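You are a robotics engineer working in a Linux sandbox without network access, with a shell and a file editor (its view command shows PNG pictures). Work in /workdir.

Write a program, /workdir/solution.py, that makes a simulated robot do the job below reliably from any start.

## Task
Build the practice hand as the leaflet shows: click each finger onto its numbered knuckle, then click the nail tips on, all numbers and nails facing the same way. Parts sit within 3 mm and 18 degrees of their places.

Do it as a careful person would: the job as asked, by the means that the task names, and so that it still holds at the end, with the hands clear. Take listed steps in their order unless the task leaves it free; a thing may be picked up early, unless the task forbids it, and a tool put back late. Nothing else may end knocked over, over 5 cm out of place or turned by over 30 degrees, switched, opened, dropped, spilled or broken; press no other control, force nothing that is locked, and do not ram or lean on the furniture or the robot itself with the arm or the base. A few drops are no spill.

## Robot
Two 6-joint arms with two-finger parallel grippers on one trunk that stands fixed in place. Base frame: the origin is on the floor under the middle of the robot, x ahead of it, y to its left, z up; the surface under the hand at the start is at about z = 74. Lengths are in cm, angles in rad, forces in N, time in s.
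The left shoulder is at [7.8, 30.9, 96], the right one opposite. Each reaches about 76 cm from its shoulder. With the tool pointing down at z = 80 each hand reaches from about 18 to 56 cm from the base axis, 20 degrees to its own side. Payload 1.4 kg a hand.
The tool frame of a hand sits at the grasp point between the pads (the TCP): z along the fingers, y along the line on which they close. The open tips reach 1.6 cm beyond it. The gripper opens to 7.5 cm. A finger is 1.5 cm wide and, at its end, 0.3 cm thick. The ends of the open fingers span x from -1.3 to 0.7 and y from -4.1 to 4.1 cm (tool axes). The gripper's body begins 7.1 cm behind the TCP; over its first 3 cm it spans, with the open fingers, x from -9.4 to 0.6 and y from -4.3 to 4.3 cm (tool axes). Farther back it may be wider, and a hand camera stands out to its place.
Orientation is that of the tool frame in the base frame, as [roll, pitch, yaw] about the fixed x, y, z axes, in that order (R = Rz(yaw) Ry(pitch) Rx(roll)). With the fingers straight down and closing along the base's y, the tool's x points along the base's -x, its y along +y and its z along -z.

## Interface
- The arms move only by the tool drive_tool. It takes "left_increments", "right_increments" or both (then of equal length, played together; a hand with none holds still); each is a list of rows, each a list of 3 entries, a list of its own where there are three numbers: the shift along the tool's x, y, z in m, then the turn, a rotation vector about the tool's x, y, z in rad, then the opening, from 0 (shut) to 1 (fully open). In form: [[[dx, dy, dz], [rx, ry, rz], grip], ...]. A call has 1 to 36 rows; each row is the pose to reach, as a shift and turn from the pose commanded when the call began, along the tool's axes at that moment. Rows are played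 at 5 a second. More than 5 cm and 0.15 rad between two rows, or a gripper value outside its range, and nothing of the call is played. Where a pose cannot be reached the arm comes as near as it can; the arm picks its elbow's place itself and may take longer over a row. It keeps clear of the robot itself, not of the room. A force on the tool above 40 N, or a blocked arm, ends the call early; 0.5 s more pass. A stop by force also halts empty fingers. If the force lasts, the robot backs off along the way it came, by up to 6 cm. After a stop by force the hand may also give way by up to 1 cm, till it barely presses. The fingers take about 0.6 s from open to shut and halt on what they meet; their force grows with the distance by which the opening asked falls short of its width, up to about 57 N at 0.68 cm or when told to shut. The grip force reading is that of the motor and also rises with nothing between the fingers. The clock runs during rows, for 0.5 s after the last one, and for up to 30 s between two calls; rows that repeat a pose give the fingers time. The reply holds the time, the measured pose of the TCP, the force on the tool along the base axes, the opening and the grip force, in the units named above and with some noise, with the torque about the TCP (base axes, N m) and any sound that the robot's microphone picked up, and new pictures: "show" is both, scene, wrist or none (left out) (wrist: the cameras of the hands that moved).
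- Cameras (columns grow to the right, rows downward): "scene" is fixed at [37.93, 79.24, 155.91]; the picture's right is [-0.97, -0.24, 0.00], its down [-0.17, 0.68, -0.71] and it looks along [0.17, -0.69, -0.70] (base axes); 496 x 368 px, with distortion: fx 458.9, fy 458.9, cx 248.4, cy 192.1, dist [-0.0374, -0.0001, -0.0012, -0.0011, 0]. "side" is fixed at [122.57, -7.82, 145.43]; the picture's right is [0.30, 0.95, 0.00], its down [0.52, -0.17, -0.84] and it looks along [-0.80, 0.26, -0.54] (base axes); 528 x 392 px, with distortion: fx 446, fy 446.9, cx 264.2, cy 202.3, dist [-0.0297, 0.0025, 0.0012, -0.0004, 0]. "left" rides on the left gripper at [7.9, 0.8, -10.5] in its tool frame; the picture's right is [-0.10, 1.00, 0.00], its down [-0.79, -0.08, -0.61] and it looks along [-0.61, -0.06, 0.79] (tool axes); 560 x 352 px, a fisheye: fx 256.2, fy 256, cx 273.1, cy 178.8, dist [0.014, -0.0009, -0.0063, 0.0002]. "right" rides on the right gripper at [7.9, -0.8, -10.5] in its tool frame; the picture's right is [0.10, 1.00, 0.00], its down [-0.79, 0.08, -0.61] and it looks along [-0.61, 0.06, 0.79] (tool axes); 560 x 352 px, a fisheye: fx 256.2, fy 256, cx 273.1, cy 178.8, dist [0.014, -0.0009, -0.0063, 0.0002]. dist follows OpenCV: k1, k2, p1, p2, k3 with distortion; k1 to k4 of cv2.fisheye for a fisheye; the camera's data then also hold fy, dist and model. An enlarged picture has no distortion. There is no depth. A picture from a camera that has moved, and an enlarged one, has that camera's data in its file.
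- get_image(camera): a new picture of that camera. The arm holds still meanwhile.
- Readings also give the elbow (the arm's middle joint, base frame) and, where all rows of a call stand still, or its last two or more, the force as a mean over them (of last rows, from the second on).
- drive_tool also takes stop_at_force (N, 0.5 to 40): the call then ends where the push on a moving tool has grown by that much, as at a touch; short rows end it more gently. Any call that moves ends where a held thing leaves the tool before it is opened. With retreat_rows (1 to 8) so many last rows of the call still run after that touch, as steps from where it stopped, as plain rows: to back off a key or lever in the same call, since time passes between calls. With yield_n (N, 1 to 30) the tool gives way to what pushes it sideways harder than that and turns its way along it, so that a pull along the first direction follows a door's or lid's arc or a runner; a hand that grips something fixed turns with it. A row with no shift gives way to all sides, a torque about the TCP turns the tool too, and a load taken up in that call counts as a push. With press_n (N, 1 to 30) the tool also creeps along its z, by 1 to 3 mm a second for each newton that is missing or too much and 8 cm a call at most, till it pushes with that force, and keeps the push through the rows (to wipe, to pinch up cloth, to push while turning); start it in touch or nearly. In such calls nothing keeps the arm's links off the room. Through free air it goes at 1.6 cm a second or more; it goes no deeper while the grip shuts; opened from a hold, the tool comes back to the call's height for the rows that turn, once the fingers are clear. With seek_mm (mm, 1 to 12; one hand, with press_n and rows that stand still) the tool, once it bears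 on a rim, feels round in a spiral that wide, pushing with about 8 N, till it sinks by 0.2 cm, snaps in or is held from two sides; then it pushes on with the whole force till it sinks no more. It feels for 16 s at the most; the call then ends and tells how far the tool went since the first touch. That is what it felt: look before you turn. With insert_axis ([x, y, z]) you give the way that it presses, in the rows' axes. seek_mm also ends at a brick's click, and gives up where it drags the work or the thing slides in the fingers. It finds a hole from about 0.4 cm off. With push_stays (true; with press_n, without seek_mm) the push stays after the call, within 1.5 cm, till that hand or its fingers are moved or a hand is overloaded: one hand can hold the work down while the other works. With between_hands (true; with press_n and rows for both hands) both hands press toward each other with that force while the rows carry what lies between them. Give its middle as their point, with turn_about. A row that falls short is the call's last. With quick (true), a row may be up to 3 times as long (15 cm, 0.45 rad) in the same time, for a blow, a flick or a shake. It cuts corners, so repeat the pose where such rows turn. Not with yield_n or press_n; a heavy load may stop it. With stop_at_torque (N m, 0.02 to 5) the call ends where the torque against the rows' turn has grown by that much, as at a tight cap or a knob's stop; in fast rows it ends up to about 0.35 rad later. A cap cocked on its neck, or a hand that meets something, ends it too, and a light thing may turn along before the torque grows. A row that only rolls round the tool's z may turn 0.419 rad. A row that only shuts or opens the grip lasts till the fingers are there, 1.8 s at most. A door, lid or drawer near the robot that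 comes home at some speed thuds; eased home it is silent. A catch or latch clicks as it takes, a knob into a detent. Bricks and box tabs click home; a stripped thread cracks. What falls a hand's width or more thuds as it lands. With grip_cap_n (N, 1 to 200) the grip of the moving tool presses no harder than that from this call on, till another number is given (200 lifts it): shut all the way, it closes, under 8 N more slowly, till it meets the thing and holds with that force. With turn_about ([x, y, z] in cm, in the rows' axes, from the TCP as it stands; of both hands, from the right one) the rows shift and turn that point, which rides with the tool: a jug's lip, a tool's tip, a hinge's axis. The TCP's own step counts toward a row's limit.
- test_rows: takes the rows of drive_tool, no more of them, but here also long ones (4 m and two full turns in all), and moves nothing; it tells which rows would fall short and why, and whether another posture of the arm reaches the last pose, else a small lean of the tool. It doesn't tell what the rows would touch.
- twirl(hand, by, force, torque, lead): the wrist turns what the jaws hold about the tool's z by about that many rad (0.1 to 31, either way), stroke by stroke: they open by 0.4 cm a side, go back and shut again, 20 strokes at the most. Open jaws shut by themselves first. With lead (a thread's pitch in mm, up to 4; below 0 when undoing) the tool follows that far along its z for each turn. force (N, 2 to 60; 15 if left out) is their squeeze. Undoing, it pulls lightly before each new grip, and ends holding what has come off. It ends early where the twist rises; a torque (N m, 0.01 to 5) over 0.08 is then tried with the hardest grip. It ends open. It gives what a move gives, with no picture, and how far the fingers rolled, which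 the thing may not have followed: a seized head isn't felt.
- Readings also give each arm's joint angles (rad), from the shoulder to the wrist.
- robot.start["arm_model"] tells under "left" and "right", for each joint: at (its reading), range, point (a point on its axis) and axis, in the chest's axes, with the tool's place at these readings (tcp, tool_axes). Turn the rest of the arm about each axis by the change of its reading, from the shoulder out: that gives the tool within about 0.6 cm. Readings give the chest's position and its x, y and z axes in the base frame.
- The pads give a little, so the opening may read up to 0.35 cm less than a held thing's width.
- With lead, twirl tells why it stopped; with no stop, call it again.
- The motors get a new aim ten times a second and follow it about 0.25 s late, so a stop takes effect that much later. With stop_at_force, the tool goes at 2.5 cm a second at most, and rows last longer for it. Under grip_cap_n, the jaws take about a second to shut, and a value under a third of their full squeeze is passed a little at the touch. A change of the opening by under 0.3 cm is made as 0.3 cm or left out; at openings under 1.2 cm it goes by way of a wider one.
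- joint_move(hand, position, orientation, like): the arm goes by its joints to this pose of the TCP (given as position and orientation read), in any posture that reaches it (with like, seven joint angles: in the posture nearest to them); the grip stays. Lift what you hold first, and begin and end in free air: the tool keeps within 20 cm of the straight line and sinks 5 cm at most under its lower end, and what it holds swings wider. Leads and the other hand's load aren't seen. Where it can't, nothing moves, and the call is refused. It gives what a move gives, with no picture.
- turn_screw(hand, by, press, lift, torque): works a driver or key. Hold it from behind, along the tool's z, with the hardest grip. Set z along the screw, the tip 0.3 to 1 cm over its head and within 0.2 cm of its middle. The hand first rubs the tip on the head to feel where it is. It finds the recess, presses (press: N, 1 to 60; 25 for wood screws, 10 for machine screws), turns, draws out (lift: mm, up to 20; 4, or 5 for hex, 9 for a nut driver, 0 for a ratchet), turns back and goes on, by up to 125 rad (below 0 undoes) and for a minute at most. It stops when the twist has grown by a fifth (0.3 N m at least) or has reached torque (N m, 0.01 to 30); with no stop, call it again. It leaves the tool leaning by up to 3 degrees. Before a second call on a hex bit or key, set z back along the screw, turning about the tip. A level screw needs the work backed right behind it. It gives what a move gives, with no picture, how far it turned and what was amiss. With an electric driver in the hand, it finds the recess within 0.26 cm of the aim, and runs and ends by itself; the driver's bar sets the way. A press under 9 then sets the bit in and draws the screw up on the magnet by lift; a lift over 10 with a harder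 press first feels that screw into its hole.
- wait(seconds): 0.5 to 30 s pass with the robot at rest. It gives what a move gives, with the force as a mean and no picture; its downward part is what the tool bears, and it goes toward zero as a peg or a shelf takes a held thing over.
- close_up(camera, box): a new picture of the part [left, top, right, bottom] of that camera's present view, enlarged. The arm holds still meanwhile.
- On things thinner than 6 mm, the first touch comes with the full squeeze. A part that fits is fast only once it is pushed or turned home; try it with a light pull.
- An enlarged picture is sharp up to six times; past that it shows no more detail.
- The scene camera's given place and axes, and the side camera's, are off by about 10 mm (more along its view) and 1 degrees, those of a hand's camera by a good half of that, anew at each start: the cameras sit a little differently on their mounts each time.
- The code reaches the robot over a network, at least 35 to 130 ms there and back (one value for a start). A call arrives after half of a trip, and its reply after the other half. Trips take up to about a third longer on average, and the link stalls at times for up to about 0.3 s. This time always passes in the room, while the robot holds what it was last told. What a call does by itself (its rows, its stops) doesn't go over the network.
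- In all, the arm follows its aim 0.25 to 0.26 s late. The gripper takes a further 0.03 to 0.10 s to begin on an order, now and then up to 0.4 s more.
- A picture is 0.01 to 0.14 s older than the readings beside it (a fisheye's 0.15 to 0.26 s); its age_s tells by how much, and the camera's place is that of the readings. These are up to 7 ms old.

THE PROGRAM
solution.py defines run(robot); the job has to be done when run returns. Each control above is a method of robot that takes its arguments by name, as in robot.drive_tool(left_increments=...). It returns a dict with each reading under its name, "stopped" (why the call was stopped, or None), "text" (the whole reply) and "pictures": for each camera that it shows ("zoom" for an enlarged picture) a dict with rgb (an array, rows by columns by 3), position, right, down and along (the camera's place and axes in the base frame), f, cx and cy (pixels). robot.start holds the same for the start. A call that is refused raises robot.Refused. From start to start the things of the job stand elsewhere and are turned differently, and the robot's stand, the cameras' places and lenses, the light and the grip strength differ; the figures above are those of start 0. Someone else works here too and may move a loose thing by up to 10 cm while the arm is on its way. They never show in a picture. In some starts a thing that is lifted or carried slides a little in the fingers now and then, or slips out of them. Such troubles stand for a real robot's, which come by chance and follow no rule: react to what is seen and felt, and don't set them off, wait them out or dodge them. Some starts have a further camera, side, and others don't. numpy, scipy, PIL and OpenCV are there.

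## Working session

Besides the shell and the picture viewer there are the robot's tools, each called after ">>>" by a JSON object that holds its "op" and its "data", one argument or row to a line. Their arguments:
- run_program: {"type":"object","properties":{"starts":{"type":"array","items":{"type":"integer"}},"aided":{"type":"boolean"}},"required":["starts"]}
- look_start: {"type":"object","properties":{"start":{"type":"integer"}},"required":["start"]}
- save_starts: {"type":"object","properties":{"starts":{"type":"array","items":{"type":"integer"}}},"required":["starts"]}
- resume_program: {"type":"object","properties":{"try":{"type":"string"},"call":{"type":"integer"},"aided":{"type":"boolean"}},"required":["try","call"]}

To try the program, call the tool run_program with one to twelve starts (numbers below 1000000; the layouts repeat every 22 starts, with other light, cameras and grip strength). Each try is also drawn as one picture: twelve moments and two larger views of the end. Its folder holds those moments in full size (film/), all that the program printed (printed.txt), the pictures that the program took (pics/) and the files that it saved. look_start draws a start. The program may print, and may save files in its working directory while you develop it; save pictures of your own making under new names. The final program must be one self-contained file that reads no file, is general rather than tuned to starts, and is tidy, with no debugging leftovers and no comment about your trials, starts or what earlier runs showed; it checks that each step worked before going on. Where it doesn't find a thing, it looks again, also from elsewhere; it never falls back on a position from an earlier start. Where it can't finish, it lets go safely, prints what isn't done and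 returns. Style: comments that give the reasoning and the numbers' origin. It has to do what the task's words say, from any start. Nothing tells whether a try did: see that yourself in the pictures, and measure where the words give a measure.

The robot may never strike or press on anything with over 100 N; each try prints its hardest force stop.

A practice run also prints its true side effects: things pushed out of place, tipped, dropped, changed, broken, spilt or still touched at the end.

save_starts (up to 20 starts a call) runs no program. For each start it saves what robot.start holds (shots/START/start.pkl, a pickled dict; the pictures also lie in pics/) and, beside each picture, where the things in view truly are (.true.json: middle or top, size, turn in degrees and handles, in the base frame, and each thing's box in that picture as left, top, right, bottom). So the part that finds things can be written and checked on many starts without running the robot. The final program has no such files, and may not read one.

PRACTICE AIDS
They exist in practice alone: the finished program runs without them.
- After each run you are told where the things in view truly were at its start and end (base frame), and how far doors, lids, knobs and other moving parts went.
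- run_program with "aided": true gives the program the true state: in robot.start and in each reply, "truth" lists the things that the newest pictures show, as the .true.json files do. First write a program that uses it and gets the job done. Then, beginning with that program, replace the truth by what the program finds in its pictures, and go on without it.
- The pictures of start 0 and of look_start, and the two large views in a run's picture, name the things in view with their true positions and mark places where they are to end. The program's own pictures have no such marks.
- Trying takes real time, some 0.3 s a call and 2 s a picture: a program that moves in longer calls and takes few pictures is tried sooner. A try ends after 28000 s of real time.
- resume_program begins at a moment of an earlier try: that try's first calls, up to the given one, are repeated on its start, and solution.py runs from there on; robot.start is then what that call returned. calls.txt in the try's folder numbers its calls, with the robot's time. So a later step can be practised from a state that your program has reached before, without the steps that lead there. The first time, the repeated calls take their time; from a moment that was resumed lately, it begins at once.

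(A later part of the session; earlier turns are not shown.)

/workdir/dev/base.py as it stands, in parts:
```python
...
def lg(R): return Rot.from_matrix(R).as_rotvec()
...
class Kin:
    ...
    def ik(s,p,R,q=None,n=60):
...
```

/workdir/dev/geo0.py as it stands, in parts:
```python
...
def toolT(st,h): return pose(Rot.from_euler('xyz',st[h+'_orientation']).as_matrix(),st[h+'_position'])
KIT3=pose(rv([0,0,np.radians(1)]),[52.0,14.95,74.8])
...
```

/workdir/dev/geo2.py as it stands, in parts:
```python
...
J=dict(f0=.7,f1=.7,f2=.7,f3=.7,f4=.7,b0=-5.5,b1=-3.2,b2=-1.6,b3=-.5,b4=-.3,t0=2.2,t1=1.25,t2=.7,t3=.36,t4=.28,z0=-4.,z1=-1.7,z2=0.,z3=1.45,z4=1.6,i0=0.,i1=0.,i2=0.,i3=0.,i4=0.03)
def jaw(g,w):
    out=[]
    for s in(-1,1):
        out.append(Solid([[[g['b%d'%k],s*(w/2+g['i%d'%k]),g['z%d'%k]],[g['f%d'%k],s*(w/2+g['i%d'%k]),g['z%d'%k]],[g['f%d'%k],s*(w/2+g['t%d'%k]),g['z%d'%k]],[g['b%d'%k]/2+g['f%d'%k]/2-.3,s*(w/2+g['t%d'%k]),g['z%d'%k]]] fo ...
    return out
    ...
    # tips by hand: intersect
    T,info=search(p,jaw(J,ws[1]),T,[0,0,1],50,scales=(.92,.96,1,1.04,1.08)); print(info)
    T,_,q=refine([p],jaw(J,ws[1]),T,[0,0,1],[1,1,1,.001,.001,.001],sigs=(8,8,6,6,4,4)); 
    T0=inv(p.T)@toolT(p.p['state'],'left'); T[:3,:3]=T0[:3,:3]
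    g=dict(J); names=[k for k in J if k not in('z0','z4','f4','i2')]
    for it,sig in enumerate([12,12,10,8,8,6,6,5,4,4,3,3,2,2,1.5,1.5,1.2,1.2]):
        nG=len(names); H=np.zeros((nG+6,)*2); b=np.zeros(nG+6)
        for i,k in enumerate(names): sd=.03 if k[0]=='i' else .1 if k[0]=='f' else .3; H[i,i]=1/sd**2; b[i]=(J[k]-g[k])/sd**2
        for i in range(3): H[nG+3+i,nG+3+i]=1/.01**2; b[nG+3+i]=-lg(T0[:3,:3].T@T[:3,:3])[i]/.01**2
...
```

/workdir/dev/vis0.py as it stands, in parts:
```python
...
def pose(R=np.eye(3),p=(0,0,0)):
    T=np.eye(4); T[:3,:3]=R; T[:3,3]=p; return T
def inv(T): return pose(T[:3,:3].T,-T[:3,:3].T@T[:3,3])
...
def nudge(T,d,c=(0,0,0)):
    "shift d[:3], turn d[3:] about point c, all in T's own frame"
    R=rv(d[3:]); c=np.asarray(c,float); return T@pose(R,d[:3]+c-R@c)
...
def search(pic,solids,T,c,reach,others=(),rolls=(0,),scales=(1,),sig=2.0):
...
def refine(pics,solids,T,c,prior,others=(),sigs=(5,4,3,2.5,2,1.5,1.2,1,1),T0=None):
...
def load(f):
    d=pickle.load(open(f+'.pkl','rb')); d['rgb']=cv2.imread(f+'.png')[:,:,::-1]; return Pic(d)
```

View /workdir/pics/a.png

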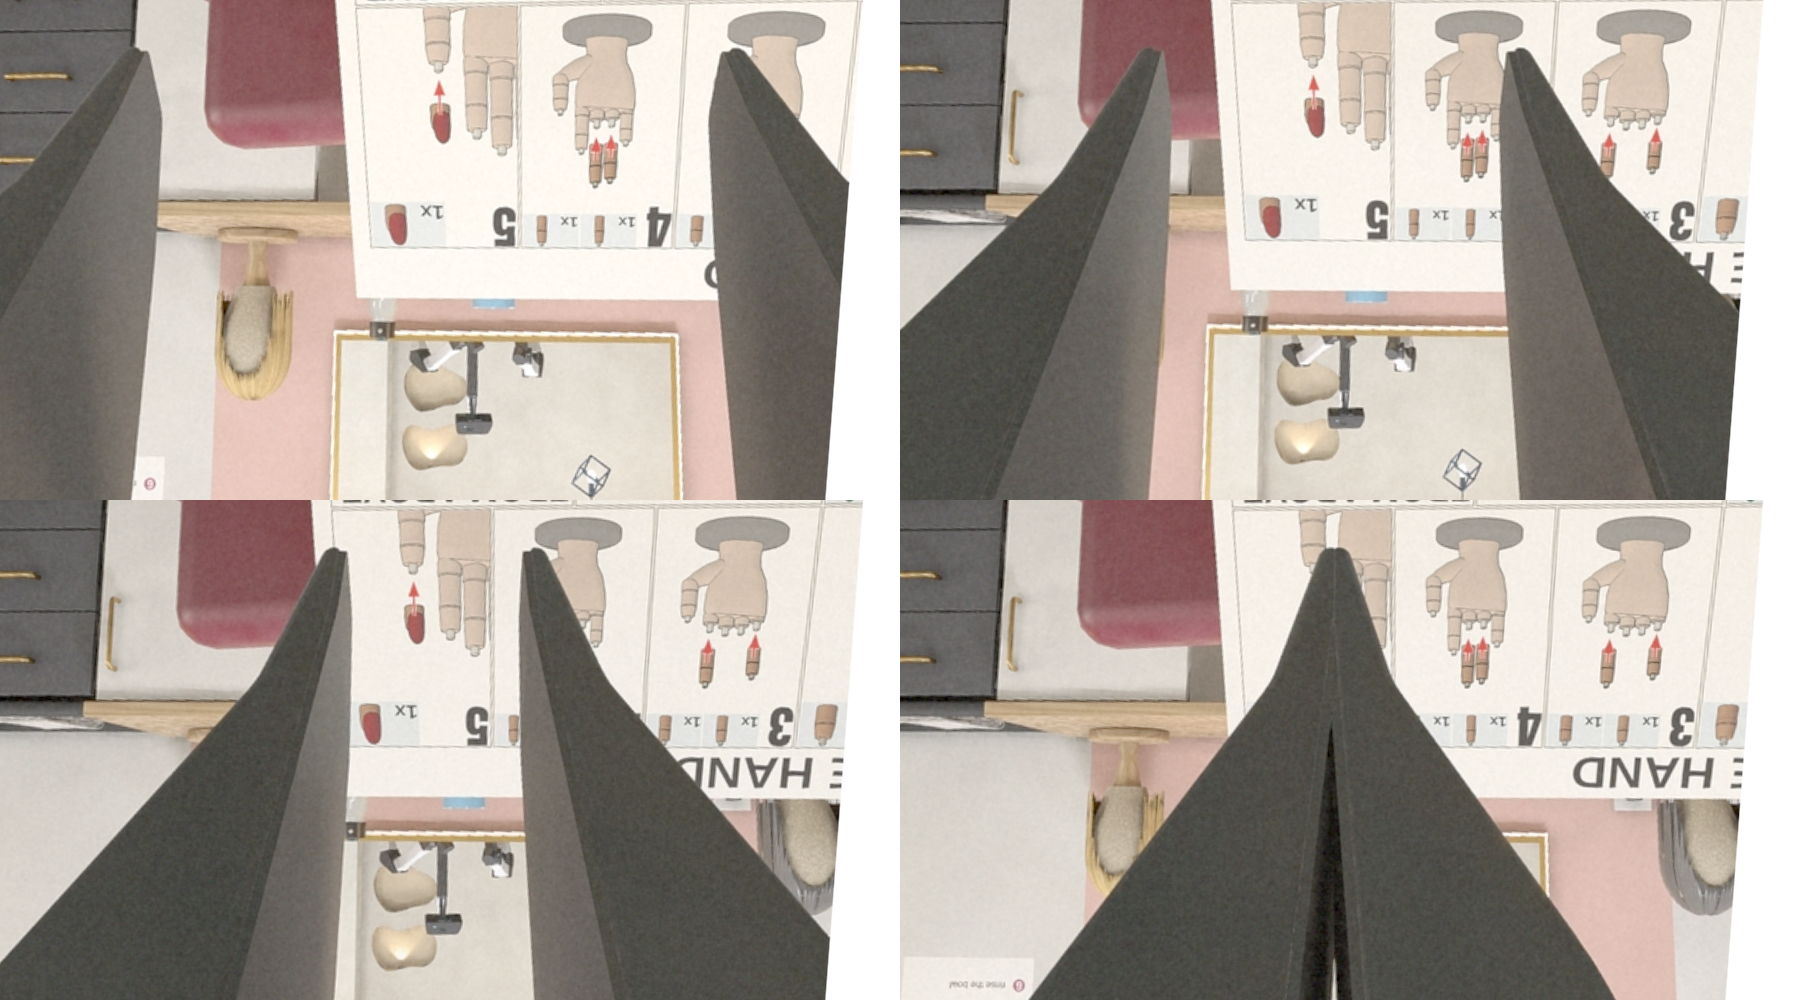

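```bash
cd /workdir/dev; python3 - <<'EOF'
s=open('geo2.py').read()
a=s.index("J=dict"); b=s.index("def jaw(")
s=s[:a]+"J=dict(f0=.7,f1=.7,f2=.7,f3=.7,f4=.7,b0=-5.4,b1=-3.1,b2=-1.8,b3=-.5,b4=-.37,t0=1.9,t1=.82,t2=.55,t3=.3,t4=.22,z0=-3.6,z1=-1.25,z2=0.2,z3=1.5,z4=1.6,i0=0.15,i1=0.08,i2=0.06,i3=0.04,i4=0.05)\n"+s[b:]
s=s.replace("[g['b%d'%k]/2+g['f%d'%k]/2-.3,s*(w/2+g['t%d'%k]),g['z%d'%k]]","[g['b%d'%k],s*(w/2+g['t%d'%k]*.6+.06),g['z%d'%k]]")
a=s.index("    T,info=search"); b=s.index("    T0=inv(p.T)")
s=s[:a]+"    T=nudge(T,np.array([.42,.43,-.63,0,0,0]))\n"+s[b:]
s=s.replace("[12,12,10,8,8,6,6,5,4,4,3,3,2,2,1.5,1.5,1.2,1.2]","[5,5,4,4,3,3,3,2,2,2,1.5,1.5,1.2,1.2]").replace("'f4','i2')","'f4','z2','z3')").replace("sd=.03 if k[0]=='i' else .1 if k[0]=='f'","sd=.1 if k[0]=='i' else .02 if k[0]=='f'")
open('geo2.py','w').write(s)
EOF
python3 geo2.py; cat > geo4.py <<'EOF'
from geo2 import *
g,_=pickle.load(open('g2.pkl','rb')); out=[]
for i in range(40):
    s=pickle.load(open(f'/workdir/shots/{i}/start.pkl','rb'))
    for h in('left','right'):
        p=Pic(s['pictures'][h]); T0=inv(p.T)@toolT(s,h); K=jaw(g,7.5)
        T,info=search(p,K,T0,[0,0,1],24,scales=(.88,.91,.94,.97,1,1.03,1.06,1.09,1.12),sig=1.)
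        T=pose(T0[:3,:3],app(T,np.array([0,0,1.]))-T0[:3,2])
        T,_,q=refine([p],K,T,[0,0,1],[1,1,1,.01,.01,.01],sigs=(3,2,2,1.5,1.5,1,1,1)); D=inv(T0)@T
        out.append(np.r_[D[:3,3],np.degrees(lg(D[:3,:3])),q,inv(T)[:3,3]])
out=np.array(out); print(out[:8]); print(out[::2].mean(0),out[::2].std(0),out[1::2].mean(0),out[1::2].std(0),out[:,6].min(),sep='\n')
EOF
python3 geo4.py
```

```text
[7.48, 4.48, 2.27, 0.0, 1.67]
[[ -0.097  -0.788  -0.608   8.   ]
 [  0.995  -0.077  -0.06    0.631]
 [  0.     -0.611   0.792 -10.449]
 [  0.      0.      0.      1.   ]]
{'f0': 0.7, 'f1': 0.7, 'f2': 0.71, 'f3': 0.7, 'f4': 0.7, 'b0': -5.14, 'b1': -2.93, 'b2': -1.7, 'b3': -0.45, 'b4': -0.35, 't0': 1.79, 't1': 0.77, 't2': 0.53, 't3': 0.31, 't4': 0.26, 'z0': -3.6, 'z1': -1.15, 'z2': 0.2, 'z3': 1.5, 'z4': 1.6, 'i0': 0.24, 'i1': 0.1, 'i2': 0.01, 'i3': 0.01, 'i4': 0.01}
[[-0.095 -0.789 -0.606  7.489]
 [ 0.995 -0.076 -0.057  0.175]
 [-0.001 -0.609  0.793 -9.669]
 [ 0.     0.     0.     1.   ]] [ 0.073 -0.13   0.12 ]
[[  1.119  -0.411  -0.908  -0.279  -0.197   0.424   0.758   6.845   1.354  -9.488]
 [ -0.246   0.209  -0.276   0.182  -0.102  -0.018   0.721   8.26   -0.996 -10.114]
 [  0.176  -0.124  -0.466   0.239  -0.311  -0.061   0.747   7.748   1.008  -9.957]
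 [  0.055  -0.054   0.193   0.032  -0.365   0.105   0.687   7.899  -0.738 -10.582]
 [ -0.785  -0.036   1.131  -0.097  -0.168  -0.049   0.713   8.757   0.856 -11.458]
 [ -0.256  -0.2     0.284   0.046  -0.036  -0.07    0.736   8.176  -0.665 -10.688]
 [  0.445   0.422  -0.781   0.145  -0.129   0.117   0.744   7.472   0.19   -9.626]
 [ -1.31    0.066   0.674   0.019  -0.315   0.078   0.734   9.091  -0.884 -11.097]]
[  0.009  -0.029  -0.18    0.143  -0.285   0.028   0.74    7.879   0.777 -10.257]
[0.488 0.434 0.699 0.282 0.161 0.213 0.022 0.475 0.438 0.695]
[ -0.09   -0.075   0.036   0.089  -0.268  -0.029   0.725   7.972  -0.72  -10.454]
[0.532 0.312 0.654 0.234 0.172 0.202 0.022 0.508 0.296 0.635]
0.6766700917139004
```

View /workdir/pics/a.png

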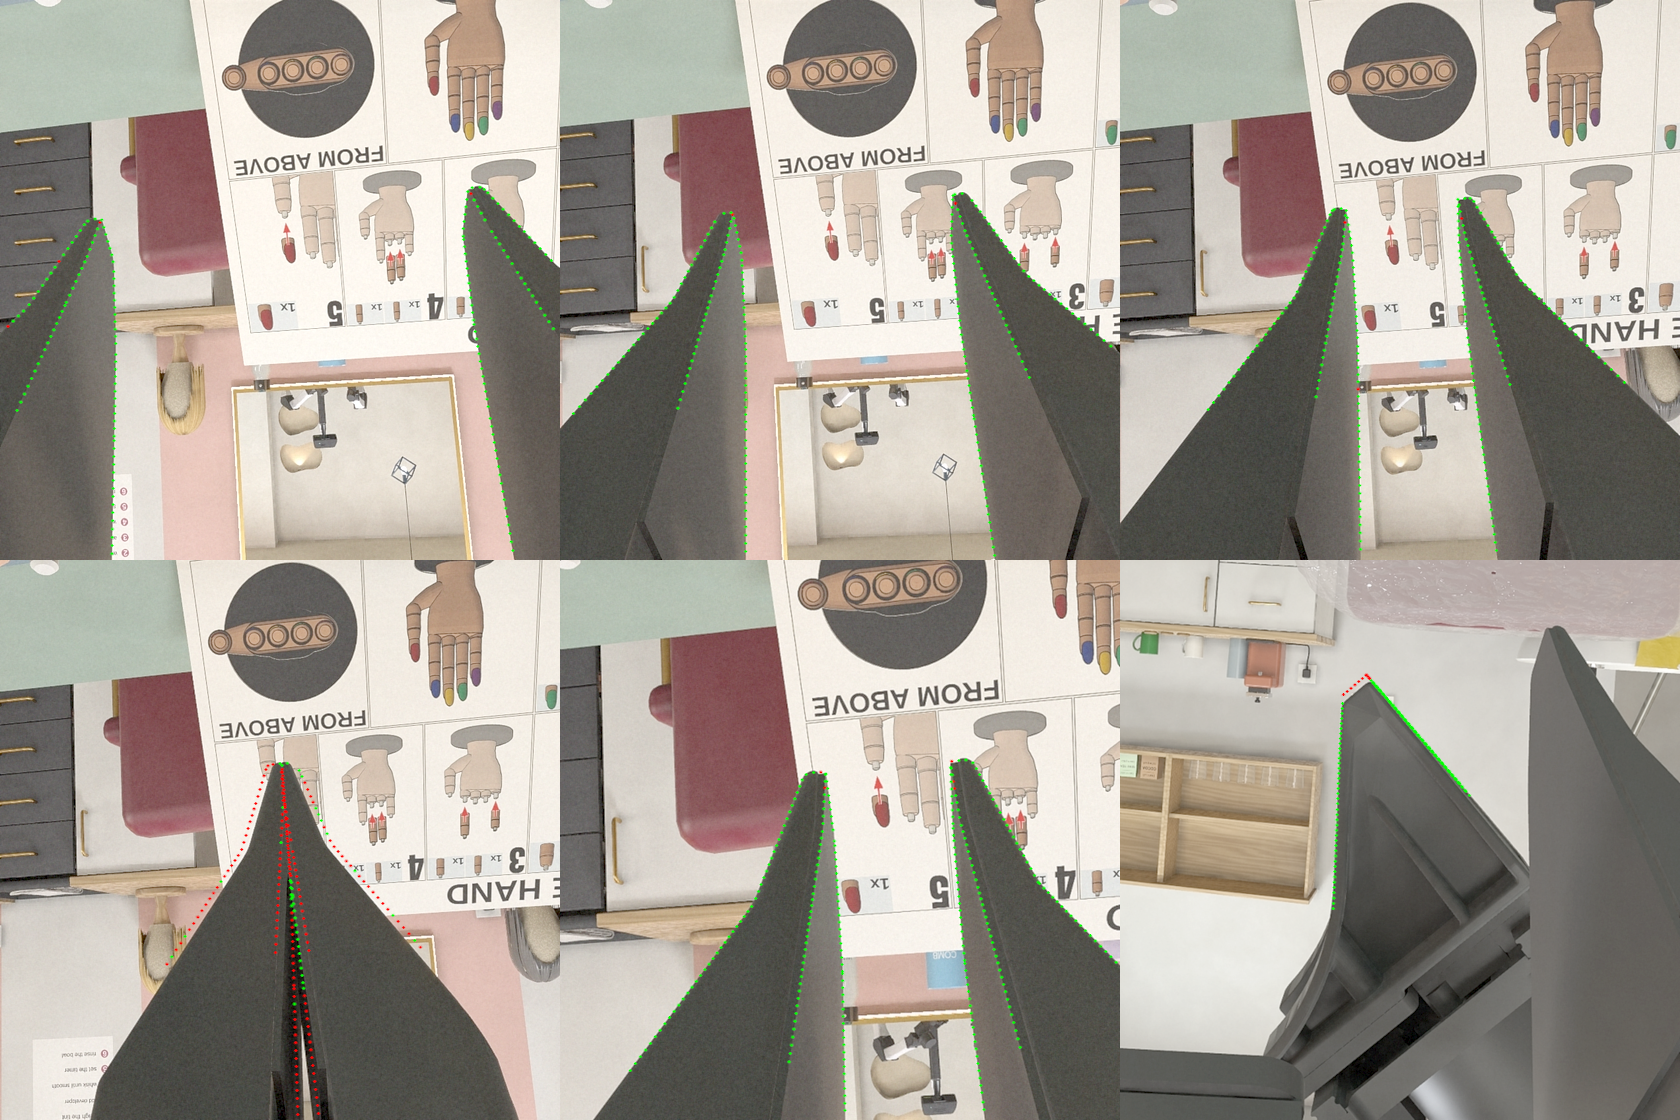

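```bash
cd /workdir/dev; cat > err0.py <<'EOF'
from geo0 import *
g,V=pickle.load(open('g1.pkl','rb')); _,Tj=pickle.load(open('g2.pkl','rb'))
s=pickle.load(open('/workdir/shots/3/start.pkl','rb')); K=Kin(s['arm_model']['left'])
for n,T in V:
    if n[0] in 'rc': continue
    w=load(f'/workdir/runs/006_start3/{n}w' if n[0] in 'sfn' else f'/workdir/runs/004_start3/{n}'); st=w.p['state']
    Tr=toolT(st,'left'); Tt=KIT3@inv(T)@Tj; q=np.array(st['left_joint angles'])[K.idx]
    qr=K.ik(Tr[:3,3],Tr[:3,:3],q)[0]; qt=K.ik(Tt[:3,3],Tt[:3,:3],q)[0]
    print(n,'q',q,'dq',((qt-qr)*1000).round(),'dp',Tt[:3,3]-Tr[:3,3],'fk',((qr-q)*1000).round())
EOF
python3 err0.py
```

```text
s0 q [ 0.211  0.342  1.735  0.312  1.157 -0.41 ] dq [-14.   5. -35.  56. -41. -50.] dp [-0.117  0.237  0.504] fk [ 0. -1.  1. -2.  0.  1.]
s1 q [0.403 0.271 1.895 0.241 1.843 0.298] dq [-26.  -0.   4.   5. -54. -51.] dp [-0.061  0.556 -0.308] fk [-1. -0.  0. -0. -1.  0.]
s2 q [0.452 0.269 2.122 0.038 1.883 0.335] dq [-29.   1.  -2.  14. -59. -54.] dp [-0.053  0.578 -0.284] fk [-1. -1.  1. -1. -1. -2.]
s3 q [0.34  0.487 1.374 0.817 1.576 0.   ] dq [-18.   5.  -8.  13. -48. -43.] dp [-0.03   0.244 -0.059] fk [-1. -1.  3. -1. -2. -2.]
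s4 q [0.499 0.36  1.648 0.731 2.142 0.887] dq [-24.  -0.   4.   2. -46. -51.] dp [-0.163  0.532 -0.385] fk [ 0.  1. -1. -1. -0. -1.]
f0 q [ 0.108  0.131  2.574 -0.36   1.644  0.066] dq [-27.  -2.   1.   7. -60. -45.] dp [-0.154  0.158 -0.081] fk [-1. -0.  1. -0. -2. -2.]
f1 q [-0.138  0.145  2.601 -0.387  1.477 -0.089] dq [-20.  -1.   1.   5. -62. -36.] dp [-0.123 -0.209 -0.   ] fk [ 0.  1. -1. -2. -0. -1.]
f2 q [-0.398  0.194  2.513 -0.307  1.299 -0.29 ] dq [-16.   2.  -1.   5. -63. -28.] dp [ 0.009 -0.381  0.061] fk [ 0. -1.  1.  1. -1. -1.]
f3 q [-0.344  0.264  2.066  0.419  1.089 -0.846] dq [-24.   2.  -6.  13. -65. -34.] dp [ 0.026 -0.076  0.323] fk [ 0. -0. -0.  2. -1. -1.]
n0 q [ 0.559  0.494  2.169 -0.342  1.398 -0.15 ] dq [-28.  -4.   4.  19. -52. -50.] dp [-0.028  0.763 -0.111] fk [-2.  1. -0. -1. -1. -0.]
n1 q [ 0.869  0.641  1.902 -0.218  1.963  0.353] dq [-28.  -1.  16.  -3. -50. -61.] dp [ 0.276  0.996 -0.566] fk [-0.  0.  1. -1. -1. -2.]
a0 q [ 0.536 -0.054  2.471 -0.131  1.998  0.332] dq [-24.  -5.  11. -10. -44. -60.] dp [-0.014  0.457 -0.256] fk [ 1.  1. -1.  1.  0.  0.]
a2 q [ 0.454  0.098  2.215 -0.051  1.927  0.291] dq [-20.  -5.   2.  14. -57. -53.] dp [-0.21   0.235 -0.241] fk [-1. -0. -0.  0. -1. -0.]
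b0 q [-0.161 -0.065  2.663 -0.227  1.471 -0.115] dq [-16.  -2.   3.   3. -59. -34.] dp [-0.118 -0.341 -0.015] fk [ 1.  1. -2.  2.  1.  1.]
```

```bash
cd /workdir && ls && ls dev runs && cat dev/base.py
```

```text
dev
mont.py
overview.txt
pics
runs
shots
solution.py
start0
dev:
ba0.py
base.py
e1.py
e2.py
err0.py
g1.pkl
g2.pkl
geo0.py
geo1.py
geo2.py
geo3.py
geo4.py
kin.py
p0.pkl
reach.py
vis0.py

runs:
003_start3
004_start3
005_start3
006_start3
import numpy as np, cv2, pickle, os
from scipy.spatial.transform import Rotation as Rot
np.set_printoptions(precision=3, suppress=True, linewidth=200)
def rv(v): return Rot.from_rotvec(v).as_matrix()
def lg(R): return Rot.from_matrix(R).as_rotvec()
def tool(az,tilt):
    az,tilt=np.radians([az,tilt])
    return rv([0,0,az])@rv([0,-tilt,0])@np.diag([-1.,1,-1])
class Bot:
    def __init__(s,robot):
        s.r=robot; s.last=dict(robot.start); s.grip={'left':1.,'right':1.}; s.n=0; s.log=[]
    def upd(s,r):
        for k,v in r.items():
            if k not in('pictures',): s.last[k]=v
        return r
    def pose(s,h):
        return np.array(s.last[h+'_position']), Rot.from_euler('xyz',s.last[h+'_orientation']).as_matrix()
    def step(s,h,dp,dr=(0,0,0),grip=None,n=None,hold=0,v=2.5,**kw):
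        p,R=s.pose(h); dp=np.array(dp,float); dr=np.array(dr,float)
        if grip is not None: s.grip[h]=grip
        if n is None: n=int(max(1,np.ceil(np.linalg.norm(dp)/v),np.ceil(np.linalg.norm(dr)/0.1)))
        rows=[[list(R.T@dp*k/n/100),list(R.T@dr*k/n),s.grip[h]] for k in range(1,n+1)]
        rows+= [rows[-1]]*hold
        r=s.upd(s.r.drive_tool(**{h+'_increments':rows},**kw))
        if r['stopped']: print('STOPPED',r['stopped'])
        return r
    def go(s,h,p,R=None,it=1,**kw):
        for i in range(it):
            p0,R0=s.pose(h)
            r=s.step(h,np.array(p)-p0,lg(R@R0.T) if R is not None else (0,0,0),**kw)
        return r
    def keep(s,name,p,truth=None):
        d=dict(p); d['state']={k:v for k,v in s.last.items() if k not in('pictures','arm_model')}
        cv2.imwrite(name+'.png',p['rgb'][:,:,::-1]); d.pop('rgb'); pickle.dump(d,open(name+'.pkl','wb'))
        return p
    def img(s,cam,name):
        return s.keep(name,s.upd(s.r.get_image(camera=cam))['pictures'][cam])
    def cu(s,cam,box,name):
        H,Wd=s.r.start['pictures'][cam]['rgb'].shape[:2]; box=np.array(box,float)
        box[[0,2]]+=max(0,-box[0])-max(0,box[2]-Wd); box[[1,3]]+=max(0,-box[1])-max(0,box[3]-H); box=np.clip(box,0,[Wd,H,Wd,H])
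        return s.keep(name,s.upd(s.r.close_up(camera=cam,box=[float(b) for b in box]))['pictures']['zoom'])
def project(c,P):
    d=np.atleast_2d(P)-c['position']; x,y,z=d@c['right'],d@c['down'],d@c['along']
    if c.get('model')=='fisheye':
        r=np.hypot(x,y)+1e-9; t=np.arctan2(r,z); k=c['dist']; td=t*(1+k[0]*t**2+k[1]*t**4+k[2]*t**6+k[3]*t**8)
        x,y=x/r*td,y/r*td
    else:
        x,y=x/z,y/z
        if c.get('model')=='radial':
            k=c['dist']; r2=x*x+y*y; g=1+k[0]*r2+k[1]*r2**2
            x,y=x*g+2*k[2]*x*y+k[3]*(r2+2*x*x),y*g+k[2]*(r2+2*y*y)+2*k[3]*x*y
    return np.c_[c['f']*x+c['cx'],c.get('fy',c['f'])*y+c['cy']]
def truth(r): return {t['name']:t for t in (r['truth']['things'] if isinstance(r['truth'],dict) and 'things' in r['truth'] else r['truth'])}
class Kin:
    def __init__(s, m, chest=(0,0,96.)):
        s.idx=[0,1,3,4,5,6]
        s.q0=np.array(m['at'])[s.idx]; s.rng=np.array(m['range'])[s.idx]
        s.P=np.array(m['point'])[s.idx]+chest; s.A=np.array(m['axis'])[s.idx]; s.A/=np.linalg.norm(s.A,axis=1)[:,None]
        s.tcp=np.array(m['tcp'])+chest; s.R0=Rot.from_matrix(np.array(m['tool_axes']).T).as_matrix()
    def fk(s,q):
        R=np.eye(3); t=np.zeros(3); P=[];A=[]
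        for i in range(6):
            p=R@s.P[i]+t; a=R@s.A[i]; P.append(p);A.append(a)
            Q=rv(a*(q[i]-s.q0[i])); R=Q@R; t=Q@(t-p)+p
        return R@s.tcp+t, R@s.R0, np.array(P), np.array(A)
    def jac(s,q):
        p,R,P,A=s.fk(q); return np.vstack([np.cross(A,p-P).T,A.T])
    def ik(s,p,R,q=None,n=60):
        q=s.q0.copy() if q is None else q.copy()
        for _ in range(n):
            pp,RR,P,A=s.fk(q)
            e=np.r_[p-pp,20*Rot.from_matrix(R@RR.T).as_rotvec()]
            if np.linalg.norm(e)<1e-3: break
            J=np.vstack([np.cross(A,pp-P).T,20*A.T])
            d=np.linalg.solve(J.T@J+0.5*np.eye(6),J.T@e); d*=min(1,0.4/np.abs(d).max())
            q=np.clip(q+d,s.rng[:,0],s.rng[:,1])
        return q,np.linalg.norm(e)
```

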